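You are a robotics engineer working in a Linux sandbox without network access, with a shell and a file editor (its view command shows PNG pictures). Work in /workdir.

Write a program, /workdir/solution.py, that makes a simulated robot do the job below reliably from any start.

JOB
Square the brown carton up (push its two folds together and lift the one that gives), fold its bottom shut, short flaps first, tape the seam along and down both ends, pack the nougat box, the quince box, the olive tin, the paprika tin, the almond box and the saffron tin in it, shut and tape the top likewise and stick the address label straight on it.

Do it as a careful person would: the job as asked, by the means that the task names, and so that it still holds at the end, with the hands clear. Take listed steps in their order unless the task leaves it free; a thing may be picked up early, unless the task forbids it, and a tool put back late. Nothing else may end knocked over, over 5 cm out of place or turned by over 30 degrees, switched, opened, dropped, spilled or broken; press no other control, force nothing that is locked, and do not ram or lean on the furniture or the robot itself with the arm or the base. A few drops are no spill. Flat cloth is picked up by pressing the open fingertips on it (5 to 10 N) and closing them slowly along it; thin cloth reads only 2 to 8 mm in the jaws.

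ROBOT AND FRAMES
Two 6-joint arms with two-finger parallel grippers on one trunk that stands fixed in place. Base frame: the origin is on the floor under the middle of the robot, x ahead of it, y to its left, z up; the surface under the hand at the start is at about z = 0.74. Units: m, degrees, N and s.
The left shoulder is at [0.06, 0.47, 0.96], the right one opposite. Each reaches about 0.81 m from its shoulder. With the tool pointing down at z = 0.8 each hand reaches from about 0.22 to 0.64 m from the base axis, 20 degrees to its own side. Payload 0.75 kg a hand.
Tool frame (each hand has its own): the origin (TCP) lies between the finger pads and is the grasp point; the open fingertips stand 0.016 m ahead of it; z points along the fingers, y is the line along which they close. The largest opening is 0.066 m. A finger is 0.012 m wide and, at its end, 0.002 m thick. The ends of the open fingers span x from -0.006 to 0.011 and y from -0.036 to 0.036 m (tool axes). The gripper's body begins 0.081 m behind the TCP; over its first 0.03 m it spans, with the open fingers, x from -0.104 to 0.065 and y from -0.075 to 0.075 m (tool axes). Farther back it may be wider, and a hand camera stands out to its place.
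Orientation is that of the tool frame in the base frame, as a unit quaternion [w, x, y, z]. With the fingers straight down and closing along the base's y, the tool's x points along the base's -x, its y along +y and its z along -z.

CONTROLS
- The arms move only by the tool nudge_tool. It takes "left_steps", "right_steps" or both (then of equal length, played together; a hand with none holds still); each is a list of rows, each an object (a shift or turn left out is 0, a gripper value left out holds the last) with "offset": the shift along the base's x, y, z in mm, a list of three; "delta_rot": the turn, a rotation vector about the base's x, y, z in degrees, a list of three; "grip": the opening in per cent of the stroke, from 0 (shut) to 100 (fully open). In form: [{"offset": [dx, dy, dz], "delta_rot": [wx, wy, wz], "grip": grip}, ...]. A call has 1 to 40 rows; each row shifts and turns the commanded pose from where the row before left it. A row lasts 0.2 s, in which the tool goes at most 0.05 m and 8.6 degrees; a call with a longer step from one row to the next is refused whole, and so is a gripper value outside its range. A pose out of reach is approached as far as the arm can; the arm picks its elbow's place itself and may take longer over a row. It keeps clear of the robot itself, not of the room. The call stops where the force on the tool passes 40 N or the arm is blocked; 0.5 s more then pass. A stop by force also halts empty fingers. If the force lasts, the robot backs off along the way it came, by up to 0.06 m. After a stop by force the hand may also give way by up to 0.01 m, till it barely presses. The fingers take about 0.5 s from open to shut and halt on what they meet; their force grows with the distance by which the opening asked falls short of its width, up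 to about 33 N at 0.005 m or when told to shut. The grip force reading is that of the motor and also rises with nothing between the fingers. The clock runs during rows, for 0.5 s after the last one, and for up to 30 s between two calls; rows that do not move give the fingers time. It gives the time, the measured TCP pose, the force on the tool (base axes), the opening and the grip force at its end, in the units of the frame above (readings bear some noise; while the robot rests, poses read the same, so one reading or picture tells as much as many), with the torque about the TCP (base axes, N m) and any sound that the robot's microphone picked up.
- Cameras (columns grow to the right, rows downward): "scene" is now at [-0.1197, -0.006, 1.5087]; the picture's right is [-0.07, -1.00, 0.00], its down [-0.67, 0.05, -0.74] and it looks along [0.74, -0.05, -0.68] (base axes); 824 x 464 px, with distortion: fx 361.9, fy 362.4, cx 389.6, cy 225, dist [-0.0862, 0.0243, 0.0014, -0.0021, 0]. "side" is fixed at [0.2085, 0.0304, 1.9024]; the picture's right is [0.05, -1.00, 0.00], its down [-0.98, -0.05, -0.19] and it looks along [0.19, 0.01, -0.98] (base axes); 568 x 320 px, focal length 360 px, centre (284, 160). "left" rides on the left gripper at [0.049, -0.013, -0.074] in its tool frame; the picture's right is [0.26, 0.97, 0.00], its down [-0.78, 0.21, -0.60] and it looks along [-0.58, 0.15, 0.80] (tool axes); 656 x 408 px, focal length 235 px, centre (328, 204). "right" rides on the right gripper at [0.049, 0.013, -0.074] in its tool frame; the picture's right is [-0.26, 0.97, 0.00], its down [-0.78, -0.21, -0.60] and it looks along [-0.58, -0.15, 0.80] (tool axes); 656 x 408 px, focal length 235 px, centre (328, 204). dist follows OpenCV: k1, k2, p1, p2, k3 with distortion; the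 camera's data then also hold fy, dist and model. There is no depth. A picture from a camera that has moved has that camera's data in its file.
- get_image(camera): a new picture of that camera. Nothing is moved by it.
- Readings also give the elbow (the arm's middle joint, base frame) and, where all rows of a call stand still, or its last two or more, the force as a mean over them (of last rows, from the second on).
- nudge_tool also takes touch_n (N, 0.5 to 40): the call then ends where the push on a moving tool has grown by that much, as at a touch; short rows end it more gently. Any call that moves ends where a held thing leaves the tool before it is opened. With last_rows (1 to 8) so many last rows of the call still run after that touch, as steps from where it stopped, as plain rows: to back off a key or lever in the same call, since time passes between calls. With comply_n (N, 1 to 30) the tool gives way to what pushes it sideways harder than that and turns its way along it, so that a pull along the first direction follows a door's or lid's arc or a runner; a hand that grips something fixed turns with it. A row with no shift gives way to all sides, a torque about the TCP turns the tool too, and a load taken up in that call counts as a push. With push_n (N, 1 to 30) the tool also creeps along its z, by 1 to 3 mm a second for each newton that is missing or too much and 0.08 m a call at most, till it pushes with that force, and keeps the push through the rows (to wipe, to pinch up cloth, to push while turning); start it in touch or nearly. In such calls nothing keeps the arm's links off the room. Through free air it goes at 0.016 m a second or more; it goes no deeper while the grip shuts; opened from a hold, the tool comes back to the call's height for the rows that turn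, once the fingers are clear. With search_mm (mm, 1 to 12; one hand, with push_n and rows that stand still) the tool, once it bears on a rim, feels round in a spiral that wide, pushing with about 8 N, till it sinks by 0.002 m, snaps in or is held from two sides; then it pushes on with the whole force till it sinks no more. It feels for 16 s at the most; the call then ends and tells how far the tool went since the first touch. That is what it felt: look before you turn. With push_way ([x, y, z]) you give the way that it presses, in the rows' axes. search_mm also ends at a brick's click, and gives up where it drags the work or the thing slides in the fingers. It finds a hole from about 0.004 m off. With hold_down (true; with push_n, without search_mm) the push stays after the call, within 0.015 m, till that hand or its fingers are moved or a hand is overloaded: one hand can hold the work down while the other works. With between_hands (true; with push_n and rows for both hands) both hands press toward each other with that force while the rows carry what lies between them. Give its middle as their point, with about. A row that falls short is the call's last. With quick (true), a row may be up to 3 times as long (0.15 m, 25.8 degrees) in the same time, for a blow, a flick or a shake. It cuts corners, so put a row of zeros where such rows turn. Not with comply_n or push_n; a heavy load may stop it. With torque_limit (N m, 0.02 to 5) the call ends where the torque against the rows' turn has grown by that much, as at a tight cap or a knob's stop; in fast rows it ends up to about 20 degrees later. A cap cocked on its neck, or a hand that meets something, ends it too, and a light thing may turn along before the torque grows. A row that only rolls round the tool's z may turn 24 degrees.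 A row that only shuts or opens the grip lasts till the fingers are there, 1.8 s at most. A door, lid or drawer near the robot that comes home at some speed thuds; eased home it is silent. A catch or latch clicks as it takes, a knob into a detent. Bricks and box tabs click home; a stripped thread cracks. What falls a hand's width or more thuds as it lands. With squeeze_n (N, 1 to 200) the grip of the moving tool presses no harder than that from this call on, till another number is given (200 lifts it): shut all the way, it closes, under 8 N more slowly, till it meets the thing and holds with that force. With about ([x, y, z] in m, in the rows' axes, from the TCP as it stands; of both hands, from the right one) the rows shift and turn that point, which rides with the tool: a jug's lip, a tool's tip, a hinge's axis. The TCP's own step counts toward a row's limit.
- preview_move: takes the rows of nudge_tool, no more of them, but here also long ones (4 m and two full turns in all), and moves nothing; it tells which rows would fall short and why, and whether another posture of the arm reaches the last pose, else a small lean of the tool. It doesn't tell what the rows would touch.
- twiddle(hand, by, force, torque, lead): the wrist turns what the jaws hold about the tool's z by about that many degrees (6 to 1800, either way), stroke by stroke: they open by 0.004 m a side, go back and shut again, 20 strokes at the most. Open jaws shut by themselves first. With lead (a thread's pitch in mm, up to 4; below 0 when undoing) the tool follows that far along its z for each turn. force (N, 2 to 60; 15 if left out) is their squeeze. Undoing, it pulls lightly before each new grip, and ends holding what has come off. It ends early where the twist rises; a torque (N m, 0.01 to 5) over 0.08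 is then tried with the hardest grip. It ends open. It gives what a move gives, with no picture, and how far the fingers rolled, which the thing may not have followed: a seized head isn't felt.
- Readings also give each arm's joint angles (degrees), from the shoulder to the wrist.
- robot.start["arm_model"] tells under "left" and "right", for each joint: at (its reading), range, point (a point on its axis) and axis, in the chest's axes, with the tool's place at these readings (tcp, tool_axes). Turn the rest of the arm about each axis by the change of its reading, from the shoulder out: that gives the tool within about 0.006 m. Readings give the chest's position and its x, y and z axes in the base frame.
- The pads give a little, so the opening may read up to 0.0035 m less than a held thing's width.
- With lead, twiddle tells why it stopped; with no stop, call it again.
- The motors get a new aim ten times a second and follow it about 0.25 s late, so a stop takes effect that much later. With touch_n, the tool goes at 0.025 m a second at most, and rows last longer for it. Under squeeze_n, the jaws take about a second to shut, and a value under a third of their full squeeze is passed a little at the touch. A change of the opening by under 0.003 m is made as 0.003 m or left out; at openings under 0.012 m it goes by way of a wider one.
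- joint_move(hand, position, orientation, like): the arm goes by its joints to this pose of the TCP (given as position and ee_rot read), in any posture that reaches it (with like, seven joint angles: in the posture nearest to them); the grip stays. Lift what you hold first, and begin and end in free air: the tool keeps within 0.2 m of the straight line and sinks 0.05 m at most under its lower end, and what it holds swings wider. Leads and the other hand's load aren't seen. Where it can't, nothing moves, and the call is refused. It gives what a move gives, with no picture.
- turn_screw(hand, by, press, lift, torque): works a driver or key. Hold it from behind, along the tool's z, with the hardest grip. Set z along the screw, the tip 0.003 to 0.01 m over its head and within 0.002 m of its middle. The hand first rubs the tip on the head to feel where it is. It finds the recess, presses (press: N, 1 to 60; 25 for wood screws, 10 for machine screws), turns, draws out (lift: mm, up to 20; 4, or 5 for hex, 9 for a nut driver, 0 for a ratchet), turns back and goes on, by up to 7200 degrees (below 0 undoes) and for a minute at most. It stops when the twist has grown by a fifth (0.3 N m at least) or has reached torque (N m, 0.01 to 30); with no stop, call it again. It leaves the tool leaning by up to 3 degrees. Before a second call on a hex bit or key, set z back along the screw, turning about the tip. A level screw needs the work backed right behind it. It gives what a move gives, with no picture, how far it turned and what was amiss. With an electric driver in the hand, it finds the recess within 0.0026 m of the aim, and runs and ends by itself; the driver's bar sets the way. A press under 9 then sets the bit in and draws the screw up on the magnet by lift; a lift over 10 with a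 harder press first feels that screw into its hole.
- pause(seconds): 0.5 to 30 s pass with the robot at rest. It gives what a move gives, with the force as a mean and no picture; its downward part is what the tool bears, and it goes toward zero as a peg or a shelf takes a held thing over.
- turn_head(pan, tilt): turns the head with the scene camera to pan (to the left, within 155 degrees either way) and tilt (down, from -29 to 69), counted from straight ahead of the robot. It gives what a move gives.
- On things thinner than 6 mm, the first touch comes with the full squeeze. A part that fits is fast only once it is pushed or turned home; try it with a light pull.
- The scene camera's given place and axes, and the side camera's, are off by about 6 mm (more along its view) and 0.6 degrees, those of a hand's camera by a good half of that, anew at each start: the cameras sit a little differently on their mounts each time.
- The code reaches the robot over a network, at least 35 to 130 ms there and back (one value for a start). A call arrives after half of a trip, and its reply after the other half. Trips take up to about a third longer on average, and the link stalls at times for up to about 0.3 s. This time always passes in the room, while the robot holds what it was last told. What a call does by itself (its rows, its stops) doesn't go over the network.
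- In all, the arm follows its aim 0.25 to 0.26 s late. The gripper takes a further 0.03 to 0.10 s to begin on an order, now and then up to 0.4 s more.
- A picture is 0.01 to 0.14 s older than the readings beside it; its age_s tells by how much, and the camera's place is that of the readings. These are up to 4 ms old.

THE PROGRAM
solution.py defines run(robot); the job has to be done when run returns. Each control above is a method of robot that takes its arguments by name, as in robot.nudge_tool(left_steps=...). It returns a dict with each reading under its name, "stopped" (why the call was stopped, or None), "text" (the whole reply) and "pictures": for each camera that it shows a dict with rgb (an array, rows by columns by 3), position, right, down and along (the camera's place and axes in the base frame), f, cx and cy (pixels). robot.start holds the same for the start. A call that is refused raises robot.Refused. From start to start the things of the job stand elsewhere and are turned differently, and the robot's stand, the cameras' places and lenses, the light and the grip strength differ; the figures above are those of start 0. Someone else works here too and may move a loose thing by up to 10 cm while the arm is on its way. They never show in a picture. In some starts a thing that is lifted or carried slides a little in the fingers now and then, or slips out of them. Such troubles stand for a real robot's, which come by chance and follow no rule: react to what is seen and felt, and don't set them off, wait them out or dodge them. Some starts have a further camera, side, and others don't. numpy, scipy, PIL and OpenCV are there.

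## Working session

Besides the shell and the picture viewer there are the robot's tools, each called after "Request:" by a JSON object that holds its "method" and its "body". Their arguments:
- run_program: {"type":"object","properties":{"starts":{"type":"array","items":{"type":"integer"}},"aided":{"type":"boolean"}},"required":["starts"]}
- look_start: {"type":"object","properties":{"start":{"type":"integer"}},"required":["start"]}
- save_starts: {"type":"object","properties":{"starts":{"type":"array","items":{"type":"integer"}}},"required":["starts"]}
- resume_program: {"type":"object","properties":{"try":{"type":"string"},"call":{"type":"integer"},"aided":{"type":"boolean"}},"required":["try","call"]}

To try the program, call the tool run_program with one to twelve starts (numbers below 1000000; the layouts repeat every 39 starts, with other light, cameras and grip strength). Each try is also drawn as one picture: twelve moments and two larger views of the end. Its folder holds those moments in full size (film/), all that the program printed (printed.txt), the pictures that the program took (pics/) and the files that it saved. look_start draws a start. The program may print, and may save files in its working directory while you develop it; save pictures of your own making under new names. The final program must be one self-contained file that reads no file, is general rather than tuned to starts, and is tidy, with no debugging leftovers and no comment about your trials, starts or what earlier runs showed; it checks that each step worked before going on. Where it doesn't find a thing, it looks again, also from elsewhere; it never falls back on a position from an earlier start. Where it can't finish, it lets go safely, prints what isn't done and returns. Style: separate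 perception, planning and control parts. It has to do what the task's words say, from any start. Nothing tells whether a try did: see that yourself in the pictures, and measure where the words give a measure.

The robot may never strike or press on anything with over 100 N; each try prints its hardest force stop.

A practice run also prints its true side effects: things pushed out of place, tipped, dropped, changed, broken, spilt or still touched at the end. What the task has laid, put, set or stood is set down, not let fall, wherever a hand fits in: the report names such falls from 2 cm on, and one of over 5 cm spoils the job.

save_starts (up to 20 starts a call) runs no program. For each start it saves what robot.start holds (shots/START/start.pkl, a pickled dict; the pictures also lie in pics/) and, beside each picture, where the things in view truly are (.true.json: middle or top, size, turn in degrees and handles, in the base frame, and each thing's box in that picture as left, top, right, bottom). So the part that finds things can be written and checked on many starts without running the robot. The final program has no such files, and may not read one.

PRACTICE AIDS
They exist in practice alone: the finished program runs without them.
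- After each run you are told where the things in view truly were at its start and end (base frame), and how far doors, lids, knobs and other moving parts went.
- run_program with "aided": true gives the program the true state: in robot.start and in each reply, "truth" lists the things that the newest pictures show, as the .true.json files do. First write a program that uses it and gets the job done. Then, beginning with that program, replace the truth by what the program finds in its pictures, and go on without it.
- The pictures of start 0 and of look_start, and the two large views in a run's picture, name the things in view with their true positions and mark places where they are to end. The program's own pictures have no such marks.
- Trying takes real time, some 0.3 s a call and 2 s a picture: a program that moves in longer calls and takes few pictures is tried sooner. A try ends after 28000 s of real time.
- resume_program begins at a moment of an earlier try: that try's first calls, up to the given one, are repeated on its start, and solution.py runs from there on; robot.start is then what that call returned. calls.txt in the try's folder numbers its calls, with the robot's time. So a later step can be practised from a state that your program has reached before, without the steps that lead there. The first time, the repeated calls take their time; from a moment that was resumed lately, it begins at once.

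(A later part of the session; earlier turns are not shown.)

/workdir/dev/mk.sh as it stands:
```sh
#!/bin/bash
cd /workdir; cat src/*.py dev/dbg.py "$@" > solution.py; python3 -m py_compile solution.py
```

```bash
cd /workdir && wc -l src/*.py dev/harness.py && cat mk.sh && cat tmp/w1.py
```

```text
   212 src/a_base.py
   344 src/b_vision.py
   385 src/c_things.py
    90 src/d_eyes.py
   637 src/e_plan.py
   253 src/f_ctrl.py
   765 src/g_job.py
   149 dev/harness.py
  2835 total
#!/bin/bash
# mk.sh "UNTIL=..;RESUME=('run',call);TRUTH=..;VERBOSE=.."
cd /workdir; (cat src/*.py dev/harness.py; echo "UNTIL=99;RESUME=None;TRUTH=1;VERBOSE=1"; echo "$1") > solution.py; python3 -m pyflakes solution.py 2>/dev/null | grep -v "imported but\|redefinition" ; python3 -c "compile(open('solution.py').read(),'s','exec')"
from vz import *
for r,n in(('093_start88',114),('093_start88',142),('093_start88',157),('090_start83',107),('090_start83',346),('090_start87',91),('090_start86',354),('090_start85',99)):
    V=views(r); i=[k for k,v in enumerate(V) if v['n']==n][0]; v=V[i]; w=mkview(v); e=v['carton'].with_flaps({0:0,2:0}); t0=time.time()
    G=[e.with_flaps({FAR:a,NEAR:b}) for a in(83,0) for b in(83,0)]+[e.opened(a) for a in(60,75) if e.stance==ON_FLAPS]
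    for rad in(.04,.15):
        F=[find_carton(g,w,rad) for g in G]; c,b=max(F,key=lambda x:x[1])
        if b>.75: break
    c,b=find_carton(c,w,.02,{FAR:(-20,92),NEAR:(-20,92)}); t=true_carton(v['T'],c,v['off'])
    print(r,n,rad,[round(f[1]*100) for f in F],cs(c),'| true',t and cs(t),'%.0fs'%(time.time()-t0))
```

```bash
cd /workdir && cat src/g_job.py
```

```text
# ======================================================================================
# Control: moving about, looking, and keeping track of the things
# ======================================================================================

SURE = 0.45
MOVED = 0.015
TAPE_SHOWS = 0.04


class Slipped(Failure):
    """A thing no longer sits in the hand as it should."""


class Worker:
    """The robot with its eyes, and what it knows of the room."""

    def __init__(self, robot):
        self.robot, self.body, self.eyes, self.room = robot, Body(robot), Eyes(robot.start), Room()
        self.arms = self.body.arms
        self.loads, self.taken = dict.fromkeys(HANDS), dict.fromkeys(HANDS)
        self.carton = self.gun = self.label = None
        self.goods = {}

    def balls(self, hand):
        arm = self.arms[hand]
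        return arm_balls(hand, arm.q + arm.zero, arm.opening, self.loads[hand])

    def gap_at(self, hand, but=(), opening=None):
        """A function that tells how much room a list of postures of this arm has."""
        other, opening = self.balls(OTHER[hand]), self.arms[hand].opening if opening is None else opening

        def gap(postures):
            balls = np.concatenate([arm_balls(hand, q, opening, self.loads[hand]) for q in postures])
            return min(self.room.gaps(balls, but).min(), 1 if OTHER[hand] in but else between(balls, other).min())
        return gap

    def go_to(self, hand, q, opening=None, **options):
        """Takes an arm round everything to this posture."""
        arm = self.arms[hand]
        gap_at = self.gap_at(hand, opening=max(arm.opening, opening or 0))
        for _ in range(3):
            way = route(hand, arm.wanted + arm.zero, q, gap_at)
            if self.carrying(self.body.travel({hand: way}, grip=None if opening is None else {hand: opening}, **options)):
                return
        raise Failure(f"the {hand} arm is held up on its way")

    def park(self, *hands):
        for hand in hands:
            self.go_to(hand, PARK[hand])

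    def approach(self, hand, strokes, opening=None, flips=(False,), but=()):
        """Takes the hand to the start of the best of these strokes; returns which that is."""
        gap_at = self.gap_at(hand, ("carton", "table", *but), opening)
        margin, index, q = best_stroke(hand, strokes, gap_at, self.arms[hand].q, flips)
        if margin < -25:
            raise Failure(f"the {hand} hand has no room to work")
        self.go_to(hand, q, opening)
        return index

    def line_up(self, plan, see, openings, flips=None, but=()):
        """Takes the hands to where their strokes begin, and looks whether the thing is still in its place.

        plan() gives the strokes that each hand may choose from; see() tells how far the thing has moved.
        """
        for _ in range(4):
            ways = plan()
            chosen = {h: self.approach(h, strokes, openings[h], (flips or {}).get(h, (False,)), (*ways, *but))
                      for h, strokes in ways.items()}
            if see() < MOVED:
                return {h: strokes[chosen[h]] for h, strokes in plan().items()}
        raise Failure("the thing does not stay in its place")

    def follow(self, strokes, first=0, last=None, **options):
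        """Goes through some stops of each hand's stroke; False if the hands were held up."""
        stops = {h: stroke[first:last] for h, stroke in strokes.items()}
        return self.carrying(self.body.move({h: [pose for pose, _ in s] for h, s in stops.items()},
                                            {h: [push for _, push in s] for h, s in stops.items()}, **options))

    def carrying(self, outcome):
        """Passes the outcome of a move on, unless a hand has lost its load in it."""
        for hand, arm in self.arms.items():
            if self.loads[hand] is not None and (arm.opening < 0.012 or not outcome and self.body.grip(hand, 0) < 0.012):
                self.loads[hand] = self.taken[hand] = None
                raise Slipped(f"the {hand} hand has lost what it held")
        return outcome

    def work(self, strokes, first=0, last=None, step=0.008, **options):
        """Likewise, in touch with something."""
        return self.follow(strokes, first, last, step=step, free=False, **options)

    def back_off(self, hand, *offsets):
        """The hand stops pressing and goes through these offsets from where it is."""
        return self.follow({hand: [stop(self.arms[hand].goal + offset) for offset in (0 * Z, *offsets)]}, step=0.015)

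    def grasp(self, strokes, force, load=None):
        """Shuts the hand on a thing, at stop 2 of its stroke."""
        (hand, stroke), = strokes.items()
        self.body.grip(hand, 0, squeeze_n=force)
        self.loads[hand], self.taken[hand] = load, stroke

    def release(self, hand, opening):
        self.loads[hand] = self.taken[hand] = None
        self.body.grip(hand, opening)

    def let_go(self):
        """Puts back what the hands hold, and takes them out of the way."""
        for hand in reversed(HANDS):
            with contextlib.suppress(Failure, self.robot.Refused):
                self.back_off(hand, Z * 0.04)
            with contextlib.suppress(Failure, self.robot.Refused):
                if self.taken[hand]:
                    strokes = {hand: self.taken[hand][::-1]}
                    self.approach(hand, [strokes[hand]], flips=(False, True), but=self.room.things)
                    self.work(strokes, 1, -2)
                    self.release(hand, self.arms[hand].opening + 0.014)
                    self.follow(strokes, -2)
                self.park(hand)

    def hold(self, seconds):
        self.body.take(self.robot.pause(seconds=seconds))

    def look(self, name="scene", hiding=HANDS):
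        picture = self.robot.get_image(camera=name)["pictures"][name]
        read = {h: arm.q for h, arm in self.arms.items()}
        return self.eyes.view(name, picture, read, np.concatenate([self.balls(h) for h in hiding]))

    def look_closely(self, hand, points, height=0.2, offsets=(0.05, 0.12), aside=0):
        """A picture of these points by the hand's camera."""
        postures = viewpoints(hand, self.eyes.mounts[hand], np.atleast_2d(points), (height, height + 0.05), offsets,
                              self.gap_at(hand), aside)
        if not postures:
            raise Failure(f"the {hand} camera finds no place to look from")
        self.go_to(hand, min(postures, key=lambda q: norm(q - self.arms[hand].q)), rest=1)
        return self.look(hand)

    def idle_hand(self):
        return min(HANDS, key=lambda h: norm(self.arms[h].push) + bool(self.taken[h]))

    def seek(self, name, find, view, hand, middle):
        """What find makes of the view or, if that is not sure, of what the hand sees from above."""
        thing, score = find(view)
        for height in (0.33, 0.24):
            if score < SURE:
                thing, score = max((thing, score), find(self.look_closely(hand, middle, height)), key=lambda item: item[1])
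        if score < SURE / 2:
            raise Failure(f"the {name} is not to be seen")
        return thing

    def note_carton(self, carton):
        self.carton, self.room.things["carton"] = carton, carton.parts()

    def note_gun(self, gun):
        self.gun, self.room.things["gun"] = gun, whole_gun(gun)

    def note_feeder(self, parts):
        self.label, self.room.things["feeder"] = parts[0], parts

    def note_goods(self, name, box):
        self.goods[name], self.room.things[name] = box, [box]

    def see_carton(self, flaps=None, radius=0.02):
        """Looks at the carton; returns how far it is from where it was expected."""
        expected, view = self.carton, self.look()
        carton, backing = find_carton(expected, view, radius, flaps)
        if backing < SURE:
            carton, backing = max((carton, backing), find_carton(expected, view, 0.13, flaps), key=lambda item: item[1])
        if backing < SURE / 2:
            carton = self.seek("carton", lambda v: find_carton(expected, v, 0.13, flaps), self.look(), self.idle_hand(), expected.middle)
        self.note_carton(carton)
        return carton.gap(expected)

    def see_which(self, *expected):
        """Notes the carton as the one of these that the picture bears out best."""
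        view = self.look()
        for radius in (0.04, 0.15):
            carton, backing = max((find_carton(guess, view, radius) for guess in expected), key=lambda item: item[1])
            if backing > 0.75:
                break
        self.note_carton(carton)
        return carton

    def see_lying_carton(self):
        self.note_carton(find_lying_carton(self.carton, self.look())[0])

    def see_gun(self):
        expected = self.gun @ GUN_CENTRE
        gun, score = find_gun(self.look(), expected, 0.13)
        if norm(gun @ GUN_CENTRE - expected) < 0.025 or score < SURE:
            return 0
        self.note_gun(gun)
        self.see_gun_closely()
        return norm(gun @ GUN_CENTRE - expected)

    def see_gun_closely(self):
        for _ in range(3):
            middle, view = self.gun @ GUN_CENTRE, self.look_closely("right", self.gun @ GUN_BALLS[:, :3], 0.22)
            gun, backing = gun_close_up(self.gun, view)
            if backing > SURE:
                return self.note_gun(gun)
            self.park("right")
            self.note_gun(self.seek("tape gun", lambda v: find_gun(v, middle, 0.2), self.look(), "right", middle))

    def see_goods(self, name):
        expected = self.goods[name]
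        others = [box for other, box in self.goods.items() if other != name]
        box, score = box_close_up(expected, self.look("left"), others)
        if score < SURE:
            box, score = find_goods(name, self.look(), expected.pose.p, 0.15, expected.pose.p[2] - expected.half[2])
        self.note_goods(name, box)
        return norm(box.pose.p - expected.pose.p) + 0.0005 * abs(wrap(yaw_of(box.pose) - yaw_of(expected.pose), 180))

    def see_feeder_closely(self):
        middle = self.label.pose.p
        view = self.look_closely("right", middle, 0.2)
        self.note_feeder(self.seek("label feeder", lambda v: find_feeder([v], middle, 0.13), view, "right", middle))

    def see_feeder(self):
        parts, backing = feeder_close_up(self.label, self.look("right"))
        if backing < SURE:
            self.see_feeder_closely()
            return MOVED
        self.note_feeder(parts)
        return 0

    def see_gun_in_hand(self, on_lid=False):
        """Notes how the gun sits in the jaws now; raises Slipped if it cannot be worked with like that."""
        arm = self.arms["right"]
        gun, score = find_held_gun(arm.pose @ self.grip.inverse(), self.grip.p, self.look(hiding=("left",)), self.carton.parts())
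        if score > 0.5:
            gap = gun.p[2] - self.carton.top[2] - ROLLER
            self.grip = (gun - Z * min(gap, 0.004) * on_lid).inverse() @ arm.pose
        if self.grip.p[2] > GUN_GRIP.p[2] + 0.014 or self.grip.gap(GUN_GRIP)[1] > 16:
            raise Slipped("the tape gun has slid in the hand")


# ======================================================================================
# Control: the steps of the job
# ======================================================================================

def one_way(strokes):
    return {hand: [stroke] for hand, stroke in strokes.items()}


def both(opening):
    return dict.fromkeys(HANDS, opening)


class Job(Worker):
    """Each step checks its own result, and raises Failure if it cannot be had."""

    def survey(self):
        """Finds the things, and from the flat carton the errors of cameras and joints."""
        self.room.things["unknown"] = [block((0, -1, 0), (1, 1, 0.82))]
        self.park(*HANDS)
        self.body.take(self.robot.turn_head(pan=0, tilt=52))
        view = self.look()
        for _ in range(3):
            carton = self.seek("flat carton", find_flat_carton, view, "left", vec(0.42, 0.05, TABLE))
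            views = [view] + [v for hand in HANDS for v in self.look_around(hand, carton.middle)] + [self.look()]
            view = views[-1]
            if norm(find_flat_carton(view)[0].middle - carton.middle) < 0.004:
                break
        carton, _ = self.eyes.calibrate(carton, views)
        turned = by_its_creases(carton, views)
        self.note_carton(carton if turned is carton else self.eyes.calibrate(turned, views)[0])
        for hand in HANDS:
            self.arms[hand].zero = self.eyes.zero(hand)
        self.find_the_rest(self.look())
        del self.room.things["unknown"]
        self.see_gun_closely()
        self.gun_home, self.grip = self.gun, GUN_GRIP
        self.park(*HANDS)

    def look_around(self, hand, target):
        postures = viewpoints(hand, self.eyes.mounts[hand], target[None], (0.26, 0.34), (0.08, 0.2), self.gap_at(hand))
        views = []
        for q in shortest_tour(self.arms[hand].q, self.eyes.telling_postures(hand, postures[::len(postures) // 60 or 1], 8)):
            self.go_to(hand, q, rest=1)
            views.append(self.look(hand))
        self.park(hand)
        return views

    def find_the_rest(self, view):
        leaflet, score = find_leaflet(view)
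        if score > 0.6:
            self.room.things["leaflet"] = leaflet
        board = self.room.things["board"] = self.seek("board", find_board, view, "left", vec(0.48, 0.38, TABLE))
        middle = board[0].pose.p
        for name in GOODS:
            self.note_goods(name, self.seek(name, lambda v: find_goods(name, v, middle, 0.17, TABLE + BOARD[2]), view, "left", middle))
        middle = vec(0.43, -0.28, TABLE)
        self.note_gun(self.seek("tape gun", lambda v: find_gun(v, middle, 0.22), view, "right", middle))
        middle = vec(0.48, -0.45, TABLE)
        self.note_feeder(self.seek("label feeder", lambda v: find_feeder([v], middle, 0.18), view, "right", middle))

    def lay_ready(self):
        """Drags the flat carton to where both its folds can be pushed."""
        for _ in range(7):
            self.note_carton(self.carton.moved((*self.carton.numbers[:2], wrap(self.carton.yaw + 90) - 90)))
            goal = squaring_place(self.room, self.carton)
            if self.carton.gap(goal) < MOVED:
                return

            def next_place():
                return part_way(self.carton, goal, 50 / max(abs(goal.yaw - self.carton.yaw), 50))

            strokes = self.line_up(lambda: one_way(dragging(self.carton, next_place())), self.see_carton, both(0))
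            self.follow(strokes, 1, 2)
            self.work(strokes, 2, -2)
            self.follow(strokes, -2)
            self.note_carton(next_place())
            self.see_carton(radius=0.06)

    def square_up(self):
        for _ in range(5):
            if self.carton.corner < 25:
                self.lay_ready()
                self.pop_open()
            else:
                self.take_folds()
            self.overbend(15)
            self.see_lying_carton()
            if self.carton.corner > 85:
< truncated lines 326-432 >
...r in (60, 75) if bottom))
            self.see_carton({FAR: (-20, 92), NEAR: (-20, 92)})
            if min(self.carton.flaps[[FAR, NEAR]]) > 78:
                return
        raise Failure("the short flaps do not stay folded")

    def shut_bottom(self):
        self.fold_short_flaps()
        self.shut_long_flaps()

    def fold_long_flaps(self, last):
        strokes = self.line_up(lambda: {h: closing(self.carton, h, last) for h in HANDS}, self.see_carton, both(0))
        self.follow(strokes, 1, 3)
        self.body.settle(*HANDS)
        self.work(strokes, 3)

    def raise_long_flaps(self):
        for _ in range(3):
            self.fold_long_flaps(RAISED)
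            self.note_carton(self.carton.with_flaps({LEFT: 7, RIGHT: 7}))
            self.park(*HANDS)
            self.see_carton(dict.fromkeys((LEFT, RIGHT), (-90, 30)), 0.04)
            if min(self.carton.flaps[[LEFT, RIGHT]]) > -35:
                return

    def shut_long_flaps(self):
        """Leaves the left hand holding both down."""
        for _ in range(4):
            self.bring_to(taping_station, 33)
            self.fold_long_flaps(90)
            self.note_carton(self.carton.with_flaps(dict.fromkeys(range(4), 90)))
            self.span_long_flaps()
            self.back_off("right", Z * 0.05 - self.carton.w * 0.04, Z * 0.08 - self.carton.w * 0.1)
            self.see_carton()
            miss = self.arms["left"].pose.p - spanning(self.carton)[-1][0].p
            if abs(miss @ self.carton.w) < 0.012 and miss[2] < 0.006:
                return
            self.let_flaps_back()
            self.park(*HANDS)
            self.see_carton(dict.fromkeys((LEFT, RIGHT), (0, 90)), 0.04)
        raise Failure("the long flaps do not shut")

    def let_flaps_back(self):
        left, rest = self.arms["left"].goal, sprung_back(self.carton)
        self.follow({"left": [stop(left + flap_arc(self.carton, a) + Z * 0.02 * (a < rest)) for a in (70, rest + 10, rest - 15)]},
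                    step=0.012)
        self.note_carton(self.carton.with_flaps({LEFT: rest + 5}))

    def span_long_flaps(self):
        """The left hand takes both flaps over."""
        self.let_flaps_back()
        strokes = {"left": spanning(self.carton)}
        self.approach("left", [strokes["left"]], 0.066, but=("right",))
        self.follow(strokes, 1, 2)
        self.body.settle("left")
        self.work(strokes, 2)
        self.note_carton(self.carton.with_flaps({LEFT: 90}))

    def take_gun(self):
        strokes = self.line_up(lambda: {"right": [fetching_gun(self.gun, GUN_GRIP)]}, self.see_gun, {"right": 0.036},
                               {"right": (False, True)}, ("gun",))
        self.follow(strokes, 1, 2)
        self.body.settle("right")
        self.follow(strokes, 2, 3, step=0.012)
        self.body.settle("right")
        self.grasp(strokes, 200, GUN_LOAD)
        self.grip = GUN_GRIP - X * GUN_SAG
        del self.room.things["gun"]
        self.work(strokes, 3, step=0.02)

    def put_gun_down(self):
        """Lays the gun in its place, if it is still in the hand, and looks where it lies."""
        arm = self.arms["right"]
        with contextlib.suppress(Slipped):
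            if self.loads["right"] is not None:
                strokes = {"right": fetching_gun(self.gun_home, self.grip + X * GUN_SAG)[::-1]}
                self.approach("right", [strokes["right"]], flips=(False, True))
                self.follow(strokes, 1, 2)
                self.body.settle("right")
                self.work(strokes, 2, 4, step=0.006)
        gun = arm.pose @ self.grip.inverse()
        self.note_gun(lying_gun((*(gun @ GUN_CENTRE)[:2], yaw_of(gun))))
        self.release("right", 0.036)
        self.follow({"right": [stop(arm.goal - arm.goal.R[:, 2] * back + Z * up) for back, up in ((0.035, 0), (0.06, 0.03))]})
        self.see_gun_closely()

    def put_gun_back(self):
        for _ in range(4):
            self.put_gun_down()
            if norm(self.gun @ GUN_CENTRE - self.gun_home @ GUN_CENTRE) < 0.03 and self.gun.gap(self.gun_home)[1] < 18:
                return self.park("right")
            with contextlib.suppress(Slipped):
                self.take_gun()
        raise Failure("the tape gun does not come back to its place")

    def roll(self, leg, lead=0, step=0.008):
        holding = self.arms["left"].pose.p
        self.work({"right": taping(self.carton, self.grip, leg, lead=lead)}, step=step)
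        if norm(self.arms["left"].pose.p - holding) > 0.012:
            raise Slipped("the carton has given way under the tape gun")

    def steer(self, leg):
        """Puts the roller where this leg ends, however the gun has moved in the jaws."""
        for _ in range(3):
            self.see_gun_in_hand()
            end = taping(self.carton, self.grip, leg)[-1:]
            if norm((end[0][0] @ self.grip.inverse()).p - (self.arms["right"].pose @ self.grip.inverse()).p) < 0.006:
                return
            self.work({"right": end})

    def press_on(self, legs, way, force=3.6):
        """Leads the roller into an end of the carton, so that the wrist feels it all along; returns how far it is led."""
        arm, lead = self.arms["right"], 0.009
        free, lever = arm.twist, cross((arm.pose @ self.grip.inverse()).p - arm.pose.p, way) @ arm.pose.R[:, 2]
        for leg in legs:
            for _ in range(4):
                self.roll(leg, lead)
                lack = force - (free - arm.twist) / lever
                if -2.5 < lack < 0.8 or lack > 0 and lead > 0.018:
                    break
                lead += np.clip(lack / 350, -0.004, 0.005)
        return lead

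    def ready_gun(self):
        """Brings the gun over the far end, with a new grip if it slides on the way."""
        for _ in range(5):
            try:
                self.take_gun()
                self.approach("right", [taping(self.carton, self.grip, *TAPING)], but=("left",))
                self.body.settle("right")
                return self.steer("over the far end")
            except Slipped:
                self.put_gun_down()
        raise Failure("the tape gun does not stay in the hand")

    def lay_tape(self):
        """One strip, without lifting the roller."""
        self.roll("behind the far end", step=0.015)
        self.steer("behind the far end")
        self.roll("up the far end", self.press_on(["onto the far end"], -self.carton.u))
        self.roll("to the left hand")
        self.see_gun_in_hand(True)
        self.pin()
        for leg in ("past the middle", "to the near edge"):
            self.roll(leg)
            self.see_gun_in_hand(True)
        self.roll("round the near edge")
        self.steer("round the near edge")
        self.press_on([("near end", depth) for depth in NEAR_DEPTHS], self.carton.u)
        self.roll("off", step=0.015)

    def tape(self):
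        for _ in range(4):
            self.ready_gun()
            try:
                self.lay_tape()
            except Slipped:
                with contextlib.suppress(Slipped):
                    self.lift_gun_off()
            self.back_off("left", self.carton.w * 0.04 + Z * 0.04)
            self.park("left")
            self.put_gun_back()
            self.see_carton(radius=0.04)
            if self.is_taped():
                return
            self.see_carton(dict.fromkeys((LEFT, RIGHT), (10, 90)), 0.04)
            self.shut_long_flaps()
        raise Failure("the tape does not take")

    def lift_gun_off(self):
        roller = (self.arms["right"].pose @ self.grip.inverse()).p - self.carton.top
        out = self.carton.u * np.sign(roller @ self.carton.u) * 0.012 * (roller[2] < 0)
        self.back_off("right", out, out + Z * (0.06 - roller[2]))

    def is_taped(self):
        c, view = self.carton, self.look()
        if min(tape_on_lid(c, view), tape_on_end(c, view, NEAR)) < TAPE_SHOWS:
            return False
        view = self.look_closely("left", c.top + c.u * 0.109 - Z * 0.025, 0.08, (0.02, 0.05), c.u * 0.14 + c.w * 0.07)
        self.park("left")
        return tape_on_end(c, view, FAR) > TAPE_SHOWS

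    def pin(self):
        """The left hand makes way for the tape gun."""
        left = self.arms["left"].goal
        self.follow({"left": [stop(left), stop(left + Z * 0.015 + self.carton.w * 0.03), pinning(self.carton)[0]]})
        self.body.grip("left", 0.012)
        self.see_carton()
        self.work({"left": pinning(self.carton)}, 1)

    def turn_over(self):
        self.bring_to(packing_station, 33)
        goal = packing_station(self.room, self.carton)
        strokes = self.line_up(lambda: one_way(turning_over(self.carton, goal)), self.see_carton,
                               {"left": 0.066, "right": 0}, {"left": (True,)})
        self.follow(strokes, 1, 2)
        self.body.settle(*HANDS)
        self.work(strokes, 2, 4, step=0.004)
        self.work(strokes, 4, -3, step=0.012, turn=5)
        self.follow(strokes, -3)
        self.note_carton(Carton(*goal.numbers[:3], 180 - self.carton.corner, UPRIGHT))
        self.park(*HANDS)
        self.see_carton(dict.fromkeys(range(4), (-24, 24)), 0.04)

    def splay(self):
        strokes = self.line_up(lambda: {h: [splaying(self.carton, h)] for h in HANDS}, self.see_carton, both(0.03))
        self.follow(strokes, 1, 2)
        self.body.settle(*HANDS)
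        self.work(strokes, 2, 11)
        self.body.insist(*HANDS)
        self.hold(4)
        self.work(strokes, 11, -1, step=0.012)
        self.follow(strokes, -1)
        self.note_carton(self.carton.with_flaps({LEFT: -73, RIGHT: -73}))
        self.park(*HANDS)
        self.see_carton({LEFT: (-110, 20), RIGHT: (-110, 20)})

    def take_goods(self, name):
        width = 2 * self.goods[name].half[1]
        strokes = self.line_up(lambda: {"left": picking(name, self.goods[name])}, lambda: self.see_goods(name),
                               {"left": min(width + 0.018, 0.066)}, but=(name,))
        self.follow(strokes, 1, 2)
        self.body.settle("left")
        self.follow(strokes, 2, 3, step=0.012)
        self.grasp(strokes, 10, goods_load(name, self.goods[name].half))
        del self.room.things[name]
        self.follow(strokes, 3, step=0.02)

    def stow(self, name):
        half, arm = self.goods[name].half, self.arms["left"]
        for _ in range(3):
            strokes = self.line_up(lambda: {"left": [stowing(name, half, self.carton)]}, self.see_carton, {"left": None})
            self.body.settle("left")
            self.follow(strokes, 1, 2, step=0.02)
            self.work(strokes, 2, 4, step=0.01)
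            if norm(arm.pose.p - strokes["left"][3][0].p) < 0.012 or arm.pose.p[2] < self.carton.top[2] - 0.025:
                self.release("left", 2 * half[1] + 0.008)
                self.follow(strokes, 4, step=0.02)
                del self.goods[name]
                return
            self.follow(strokes, 5, step=0.02)
        raise Failure(f"the {name} does not go in")

    def find_dropped(self, name):
        """It may have come to lie on any face."""
        under = self.arms["left"].pose.p
        self.back_off("left", Z * 0.03)
        self.park("left")
        view, (long, wide, high) = self.look(), GOODS[name][0]
        found = [find_goods(name, view, under, 0.2, TABLE + foot, (max(a, b), min(a, b), c))
                 for foot in (0, BOARD[2]) for a, b, c in ((long, wide, high), (long, high, wide), (wide, high, long))]
        box, score = max(found, key=lambda item: item[1])
        if score < SURE:
            raise Failure(f"the {name} is lost")
        self.note_goods(name, box)

    def pack(self, name):
        for _ in range(4):
            try:
                self.take_goods(name)
                return self.stow(name)
            except Slipped:
                self.find_dropped(name)
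        raise Failure(f"the {name} does not stay in the hand")

    def pack_all(self):
        self.splay()
        for name in GOODS:
            self.pack(name)
        self.park("left")

    def shut_top(self):
        self.fold_short_flaps()
        self.raise_long_flaps()
        self.shut_long_flaps()

    def take_label(self):
        """Returns how the label lies in the hand: which side is up, and how far it is turned."""
        self.see_feeder_closely()
        for _ in range(4):
            strokes = self.line_up(lambda: {"right": peeling(self.label)}, self.see_feeder, {"right": 0.03},
                                   {"right": (False, True)}, ("feeder",))
            self.follow(strokes, 1, 2)
            self.body.settle("right")
            self.follow(strokes, 2, 3, step=0.01)
            self.body.settle("right")
            tool = self.arms["right"].pose
            self.grasp(strokes, 200)
            self.work(strokes, 3, 4, step=0.006)
            self.follow(strokes, 4, step=0.015)
            self.park("right")
            if not is_white(self.look(), self.label.pose @ (X * 0.02)):
                return np.sign(tool.R[2, 1]), atan2d(tool.R[1, 2], tool.R[0, 2]) - yaw_of(self.label.pose)
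            self.release("right", 0.03)
        raise Failure("the label does not come off")

    def stick_label(self):
        side, skew = self.take_label()
        strokes = self.line_up(lambda: {"right": laying(self.carton, side, skew)}, self.see_carton, {"right": None},
                               {"right": (False, True)})
        self.follow(strokes, 1, 2)
        self.body.settle("right")
        self.work(strokes, 2, 6, step=0.005)
        self.approach("left", [dabbing(self.carton, 0.02)], 0.02, but=("right",))
        self.work({"left": dabbing(self.carton, 0.02)}, 1, 4, step=0.005)
        self.release("right", 0.008)
        self.work(strokes, 6, 7, step=0.005)
        self.follow(strokes, 7)
        self.work({"left": dabbing(self.carton, 0.02)}, 4)
        for along in (-0.03, -0.018, 0.008, 0.03):
            self.work({"left": dabbing(self.carton, along)}, 1)
        self.back_off("left", Z * 0.03)
        self.park(*HANDS)
        if not is_white(self.look(), self.carton.top + self.carton.w * LABEL_ASIDE + self.carton.u * 0.01):
            raise Failure("the label is not on the lid")

    def steps(self):
        return [("finding the things", self.survey), ("squaring the carton up", self.square_up),
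                ("standing it bottom up", self.stand_up), ("folding the bottom shut", self.shut_bottom),
                ("taping the bottom", self.tape), ("turning the carton over", self.turn_over),
                ("packing the goods", self.pack_all), ("folding the top shut", self.shut_top),
                ("taping the top", self.tape), ("sticking the label on", self.stick_label)]


def run(robot):
    job = Job(robot)
    steps = job.steps()
    try:
        while steps:
            steps[0][1]()
            del steps[0]
    except (Failure, robot.Refused) as failure:
        job.let_go()
        print(f"Stopped because {failure}. Not done: {', '.join(name for name, _ in steps)}.")
```

```bash
cd /workdir && sed -n 318,440p src/g_job.py
```

```text
            if self.carton.corner < 25:
                self.lay_ready()
                self.pop_open()
            else:
                self.take_folds()
            self.overbend(15)
            self.see_lying_carton()
            if self.carton.corner > 85:
                return
        raise Failure("the carton does not stay square")

    def pop_open(self):
        strokes = self.line_up(lambda: one_way(popping(self.carton)), self.see_carton, both(0.066))
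        self.follow(strokes, 1, 2)
        self.body.settle(*HANDS)
        self.follow(strokes, 2, 3)
        self.work(strokes, 3, 5, step=0.005)
        span = norm(self.arms["left"].pose.p - self.arms["right"].pose.p)
        for i in range(5, len(strokes["left"])):
            self.work(strokes, i, i + 1, step=0.005)
            if norm(self.arms["left"].pose.p - self.arms["right"].pose.p) < span - 0.008:
                break
        self.work(squeezing(self.carton, [(35, 0.003, 6), (45, 0.003, 5)]), turn=3)

    def take_folds(self):
        def plan():
            strokes = squeezing(self.carton, [(self.carton.corner, lead, 0) for lead in (-0.025, 0.002)])
            return {hand: [led_in(stroke, Z * 0.05)] for hand, stroke in strokes.items()}

        self.work(self.line_up(plan, self.see_carton, both(0.066)), 1)

    def overbend(self, seconds):
        """Holds the carton well past square, so that it springs back to square."""
        start = max(55, self.carton.corner)
        self.work(squeezing(self.carton, [(a, 0.002, 3) for a in np.linspace(start, 138, 9)]), step=0.012, turn=4)
        self.hold(seconds)
        back = squeezing(self.carton, [(a, 0.003, 0) for a in np.linspace(125, start + 10, 6)] + [(start, 0, 0), (start, -0.02, 0)])
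        self.work(back, step=0.012, turn=4)
        self.body.move({hand: self.arms[hand].goal + Z * 0.1 for hand in HANDS})
        self.note_carton(Carton(*(self.carton.middle - self.carton.u * 0.02 * cosd(self.carton.corner))[:2], self.carton.yaw, 90, LYING))
        self.park(*HANDS)

    def stand_up(self):
        """Stands the carton with its bottom up."""
        for _ in range(3):
            lying, goal = self.carton, folding_place(self.room, self.carton)
            strokes = self.line_up(lambda: {"right": standing_up(self.carton, goal)}, self.see_carton, {"right": 0.04})
            self.follow(strokes, 1, 2, step=0.015)
            self.work(strokes, 2, 3, step=0.005, grip={"right": 0}, rest=2)
            self.work(strokes, 3, -1, step=0.03)
            self.body.grip("right", 0.03)
            self.follow(strokes, -1)
            self.note_carton(goal)
            self.park("right")
            if self.see_which(goal, lying).stance == ON_FLAPS:
                return
        raise Failure("the carton does not stand")

    def shift(self, goal):
        """Slides the empty carton along by a raised flap."""
        strokes = self.line_up(lambda: {"left": shifting(self.carton, goal)}, self.see_carton, {"left": 0.03})
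        self.follow(strokes, 1, 2)
        self.body.grip("left", 0, squeeze_n=200)
        self.work(strokes, 2, -1, step=0.015)
        self.body.grip("left", 0.03)
        self.follow(strokes, -1)

    def clasp(self, goal):
        strokes = self.line_up(lambda: one_way(clasping(self.carton, goal)), self.see_carton, both(0.066), {"left": (True, False)})
        self.follow(strokes, 1, 2)
        self.work(strokes, 2, -2, turn=2)
        self.follow(strokes, -2)

    def bring_to(self, place, yaw):
        """Slides the standing carton till it is where this planner wants it, its x pointing about this way."""
        for _ in range(3):
            self.note_carton(self.carton.facing(yaw))
            goal = self.carton.moved(place(self.room, self.carton).numbers[:3])
            if self.carton.gap(goal) < 0.012:
                return
            (self.shift if goal.stance == ON_FLAPS and max(goal.flaps[[LEFT, RIGHT]]) < 60 else self.clasp)(goal)
            self.note_carton(goal)
            self.park(*HANDS)
            self.see_carton(radius=0.04)

    def true_up(self):
        """The short flaps pass between the long ones only if the walls stand square."""
        beyond = 0
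        for _ in range(6):
            self.bring_to(folding_place, -90)
            lack = 90 - self.carton.corner
            if abs(lack) < 2:
                return
            beyond = np.clip(beyond + lack * (1 if beyond else 0.4), -25, 40)
            self.clasp(self.carton.opened(90 + beyond))
            self.park(*HANDS)
            self.see_which(*(self.carton.opened(90 - lack * part) for part in (-0.5, 0, 0.5, 1)))

    def fold_short_flaps(self):
        bottom = self.carton.stance == ON_FLAPS
        for _ in range(4):
            if bottom:
                self.true_up()
            strokes = self.line_up(lambda: {h: [overfolding(self.carton, h, short_side(self.carton, h))] for h in HANDS},
                                   self.see_carton, both(0.03 * bottom))
            self.follow(strokes, 1, 2)
            self.body.settle(*HANDS)
            self.work(strokes, 2, 9, step=0.006)
            self.body.insist(*HANDS)
            self.hold(15)
            self.work(strokes, 9, -1, step=0.01)
            self.follow(strokes, -1)
            self.park(*HANDS)
            self.see_which(*(self.carton.with_flaps({FAR: far, NEAR: near}) for far in (83, 0) for near in (83, 0)),
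                           *(self.carton.opened(corner) for corner in (60, 75) if bottom))
            self.see_carton({FAR: (-20, 92), NEAR: (-20, 92)})
            if min(self.carton.flaps[[FAR, NEAR]]) > 78:
                return
        raise Failure("the short flaps do not stay folded")

    def shut_bottom(self):
        self.fold_short_flaps()
        self.shut_long_flaps()
```

```bash
cd /workdir && sed -n 1,235p src/c_things.py
```

```text
# ======================================================================================
# Perception: the things of the job
# ======================================================================================

LYING, ON_FLAPS, UPRIGHT = "lying", "on its flaps", "upright"
LENGTH, WIDTH, HEIGHT, CARD, FLAP = 0.21, 0.14, 0.096, 0.004, 0.071
FAR, LEFT, NEAR, RIGHT = range(4)


def brown(view):
    return view.tint(32, 8, 0.24, 0.62)


def card(view):
    """Once the carton stands open, the faces that look up may be bleached, and its shadow is brownish too."""
    return view.tint(34, 9, np.interp(view.value, (0.35, 0.6), (0.3, 0.16)), 0.64)


class Carton:
    """The carton as a tube: x along its long walls, z toward the end that is being worked on.

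    corner is the angle between the walls; flaps tells how far those of that end are folded in.
    """

    def __init__(self, x, y, yaw, corner, stance, flaps=(0, 0, 0, 0)):
        self.numbers, self.stance, self.flaps = vec(x, y, yaw, corner), stance, np.array(flaps, float)
        self.yaw, self.corner, self.u = yaw, corner, heading(yaw)
        self.w = cross(Z, self.u)
        if stance == LYING:
            self.pose = Pose(vec(x, y, TABLE + CARD + WIDTH / 2 * sind(corner)), frame(-self.w, x=self.u))
        else:
            self.pose = Pose(vec(x, y, TABLE + HEIGHT / 2 + (FLAP if stance == ON_FLAPS else CARD / 2)), rot_z(yaw))
        self.middle = self.pose.p
        self.top = self.middle + Z * (HEIGHT + CARD) / 2

    def moved(self, numbers):
        return Carton(*numbers, *self.numbers[len(numbers):], self.stance, self.flaps)

    def gap(self, other):
        """How far the other is from it, a turn counting by the way of its corners."""
        return norm(other.numbers[:2] - self.numbers[:2]) + 0.002 * abs(other.yaw - self.yaw)

    def opened(self, corner=90):
        return self.moved((*self.numbers[:3], corner))

    def with_flaps(self, angles):
        return Carton(*self.numbers, self.stance, [angles.get(side, old) for side, old in enumerate(self.flaps)])

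    def facing(self, yaw):
        """The same standing carton, with its x the way that is nearer to yaw."""
        halves = round((yaw - self.yaw) / 180)
        return Carton(*self.numbers + (0, 0, 180 * halves, 0), self.stance, np.roll(self.flaps, 2 * halves))

    def wall(self, side):
        """The middle of a wall, with its y outward."""
        slant = heading(self.corner)
        centre, along = (slant * WIDTH / 2, X) if side % 2 else (X * LENGTH / 2, -slant)
        sign = 1 if side < 2 else -1
        out = cross(Z, along)
        return self.pose @ Pose(sign * (centre + out * CARD / 2), np.column_stack([sign * along, sign * out, Z]))

    def hinge(self, side, end=1):
        """The middle of a flap's crease, with its y outward and its z along the unfolded flap."""
        return self.wall(side) @ Pose(Z * end * (HEIGHT / 2 - (0 if side % 2 else CARD)), np.diag([end, 1.0, end]))

    def flap(self, side, angle, end=1):
        pose = self.hinge(side, end) @ Pose(np.zeros(3), rot_x(angle)) @ Pose(Z * (FLAP + 0.001) / 2, np.eye(3))
        return Box(pose, ((LENGTH if side % 2 else WIDTH) / 2 - 0.0025, CARD / 2, (FLAP - 0.001) / 2))

    def parts(self):
        """The four flaps of the working end, the walls, and the other flaps."""
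        return ([self.flap(side, self.flaps[side]) for side in range(4)]
                + [Box(self.wall(side), ((LENGTH if side % 2 else WIDTH) / 2, CARD / 2, HEIGHT / 2)) for side in range(4)]
                + ([self.flap(side, 90, -1) for side in (LEFT, RIGHT)] if self.stance == UPRIGHT else
                   [self.flap(side, 0, -1) for side in range(4)]))

    def model(self, numbers):
        return self.moved(numbers).parts()


def find_flat_carton(view):
    """The flat carton anywhere before the robot, and how sure that is."""
    flat = Carton(0.42, 0.05, 0, 2, LYING)
    rough, _ = match(view, brown(view), flat.model, flat.middle, 0.25, range(-180, 0, 6), 0.006)
    place, backing = fit(flat.model, rough, (0.02, 0.02, 6), [view], brown, (8, 5, 3))
    return flat.moved(place), backing


def by_its_creases(flat, views):
    """The flat carton turned so that its x points to the fold that gives, as the slots of its upper side tell."""
    def darkness(carton, view):
        uv = view.project(carton.pose @ np.array([(-0.035 + dx, 0.004, z) for dx in (-0.012, -0.002, 0, 0.002, 0.012)
                                                  for z in (-0.1, -0.085, -0.07, 0.07, 0.085, 0.1)])).reshape(5, -1, 2)
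        shade = sample(view.rgb.mean(2), uv)
        return ((np.minimum(shade[0], shade[4]) - shade[1:4].min(0)) * sample(view.clear, uv).min(0)).sum()

    return max((flat, flat.moved(flat.numbers + (0, 0, 180, 0))), key=lambda c: sum(darkness(c, view) for view in views))


def evidence(carton, view, tint):
    """How much of this carton's edges the view shows, less what it lacks; edges that coincide count once."""
    outline = Outline(carton.parts(), view).search(2, tint)
    _, cell, crowd = np.unique(np.int32(outline.uv // 3), axis=0, return_inverse=True, return_counts=True)
    return ((np.minimum(outline.strength, 0.6) * np.exp(-outline.offset ** 2 / 2.5) - 0.12) / crowd[cell.ravel()]).sum()


def wrong_shade(carton, view, side):
    """How much brighter or darker a flap shows than its slope allows: the light comes from above."""
    parts, eye = carton.parts(), view.pose.p
    flap = parts[side]
    face = flap.pose.R[:, 1] * np.sign((eye - flap.pose.p) @ flap.pose.R[:, 1])
    points = flap.pose @ (flap.half * [(x, 0, z) for x in np.linspace(-0.8, 0.8, 7) for z in (-0.5, 0, 0.5)]) + face * 0.003
    uv = view.project(points)[None]
    seen = ~np.any([part.blocks(eye, points) for part in parts], axis=0) & (sample(view.clear, uv)[0] > 0.99)
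    shade = np.median(sample(view.value, uv)[0, seen]) if seen.sum() > 3 else np.nan
    return np.nan_to_num(np.clip(abs(shade - 0.33 - 0.45 * max(face[2], 0)) - 0.08, 0, 0.2))


def find_carton(expected, view, radius, flaps=None):
    """The carton within radius of where it is expected, and how sure that is.

    flaps: for each side whose flap may have moved, the least and the greatest angle.
    """
    colour = brown if expected.corner < 15 else card
    tint, flaps, turn = colour(view), flaps or {}, min(90, 15 + 400 * radius)
    place, _ = match(view, tint, expected.model, expected.middle, radius, expected.yaw + np.arange(-turn, turn + 1, 4), 0.004)
    x, _ = fit(expected.model, np.r_[place, expected.corner], (0.008, 0.008, 4, 3), [view], colour, (6, 4, 3))
    carton = expected.moved(x)
    spread = np.r_[0.004, 0.004, 2, 3, [5 if side in flaps else 2 for side in range(4)]]
    for _ in range(2 if flaps else 1):
        for side, (least, most) in flaps.items():
            carton = max((carton.with_flaps({side: a}) for a in np.arange(most, least - 1, -4)),
                         key=lambda c: evidence(c, view, tint) - 50 * wrong_shade(c, view, side)
                         - min(0.1 * abs(c.flaps[side] - expected.flaps[side]), 3))
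        x, backing = fit(lambda x: Carton(*x[:4], expected.stance, x[4:]).parts(), np.r_[carton.numbers, carton.flaps],
                         spread, [view], colour, (3, 2, 2), prior=np.r_[carton.numbers[:3], expected.corner, carton.flaps])
        carton = Carton(*x[:4], expected.stance, x[4:])
    return carton, backing


def find_lying_carton(expected, view):
    """The carton on its side, however far it stands open."""
    def score(corner):
        guess = Carton(*expected.numbers[:3], corner, LYING)
        place, likeness = match(view, brown(view), guess.model, guess.middle, 0.1, guess.yaw + np.arange(-24, 25, 6), 0.005)
        return likeness, guess.moved(place)

    guesses = sorted(map(score, (2, 20, 40, 55, 70, 82, 91, 100)), key=lambda item: -item[0])
    return max((find_carton(guess, view, 0.01) for _, guess in guesses[:3]), key=lambda item: item[1])


GOODS = {  # size, and hue, its tolerance and least saturation
    "nougat box": ((0.100, 0.042, 0.024), None),
    "quince box": ((0.066, 0.046, 0.034), (29, 8, 0.54)),
    "olive tin": ((0.066, 0.044, 0.030), (92, 20, 0.25)),
    "paprika tin": ((0.050, 0.036, 0.040), (3, 10, 0.45)),
    "almond box": ((0.060, 0.040, 0.036), (-145, 15, 0.35)),
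    "saffron tin": ((0.042, 0.034, 0.024), (50, 7, 0.55)),
}
BOARD = vec(0.2, 0.3, 0.01)


def lying_box(size, foot):
    """The model of a box that stands level; a fourth number, if any, raises it."""
    return lambda x: [Box(Pose(vec(x[0], x[1], foot + size[2] / 2 + sum(x[3:])), rot_z(x[2])), np.array(size) / 2)]


def pale_wood(view):
    return view.tint(41, 7, 0.12, 0.31)


def lettered_cream(view):
    """Pale, with dark lettering near."""
    stroke = disc(max(2, 0.007 * view.focal[0] / (view.pose.p[2] - TABLE)))
    paper = cv2.morphologyEx(view.rgb, cv2.MORPH_CLOSE, stroke)
    light = paper.max(2)
    pale = ramp((light - paper.min(2)) / (light + 0.03), 0.19, 0.11) * ramp(light, 0.6, 0.8)
    ink = ramp((paper - view.rgb).mean(2) / (light + 0.03), 0.08, 0.2) * cv2.erode(pale, disc(1))
    return np.float32(pale * ramp(cv2.blur(cv2.dilate(ink, stroke), (2 * len(stroke) - 1,) * 2), 0.05, 0.4))


def goods_tint(name, view):
    colour = GOODS[name][1]
    return colour and view.tint(*colour)


def yaw_of(pose):
    return atan2d(pose.R[1, 0], pose.R[0, 0])


def find_goods(name, view, middle, radius, foot, size=None):
    """One of the goods as a box, and how sure that is."""
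    size, tint = size or GOODS[name][0], goods_tint(name, view)
    model = lying_box(size, foot)
    sought = lying_box((*size[:2], 0), foot + size[2]) if tint is None else model
    likeness, place = lettered_cream(view) if tint is None else tint, middle
    for span in (radius, 0.02):
        place, score = match(view, likeness, sought, vec(*place[:2], foot + size[2]), span, range(0, 180, 6), 0.002)
    place, backing = fit(model, place, (0.005, 0.005, 6), [view], lambda view: tint, (4, 3, 2))
    return model(place)[0], min(2 * score, 0.3 + backing)


def box_close_up(box, view, screens=()):
    """A box that is roughly known, by its edges alone: from near, glare takes its colours."""
    model = lying_box(2 * box.half, box.pose.p[2] - box.half[2])
    place, score = match_edges(view, model, vec(*box.pose.p[:2], yaw_of(box.pose)), 0.03, 48, screens)
    place, _ = fit(model, place, (0.003, 0.003, 4), [view], None, (3, 2), screens=screens)
    return model(place)[0], score


def find_board(view):
    model = lying_box(BOARD, TABLE)
    wares = np.max([goods_tint(name, view) for name in GOODS if GOODS[name][1]], axis=0)
    likeness = np.maximum(pale_wood(view), 0.8 * wares)
    place, score = match(view, likeness, model, vec(0.48, 0.38, TABLE), 0.25, range(0, 180, 5), 0.005)
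    place, _ = fit(model, place, (0.01, 0.01, 5), [view], pale_wood, (5, 3))
    return model(place), 2 * score


ROLLER = 0.012
GUN_HEIGHT = TABLE + 0.029
GUN_CENTRE = vec(-0.141, 0.049, 0)
GUN_BALLS = np.array([(0, 0, 0, 0.027), (-0.041, 0.015, 0, 0.034), (-0.105, 0.058, 0, 0.06), (-0.161, 0.032, 0, 0.035)]
                     + [(x, 0.032, 0, 0.019) for x in (-0.21, -0.245, -0.28)])


def gun_parts(pose):
    """The hub, handle and roll of the tape gun: its origin is in the roller, x to the nose, y to the roll."""
    def at(*place):
        return pose @ Pose(vec(*place), np.eye(3))

    return [Cylinder(at(-0.105, 0.058, 0), 0.038, 0.0255), Box(at(-0.229, 0.032, 0), (0.0645, 0.009, 0.0155)),
            Cylinder(at(-0.105, 0.058, 0), 0.054, 0.025)]
```

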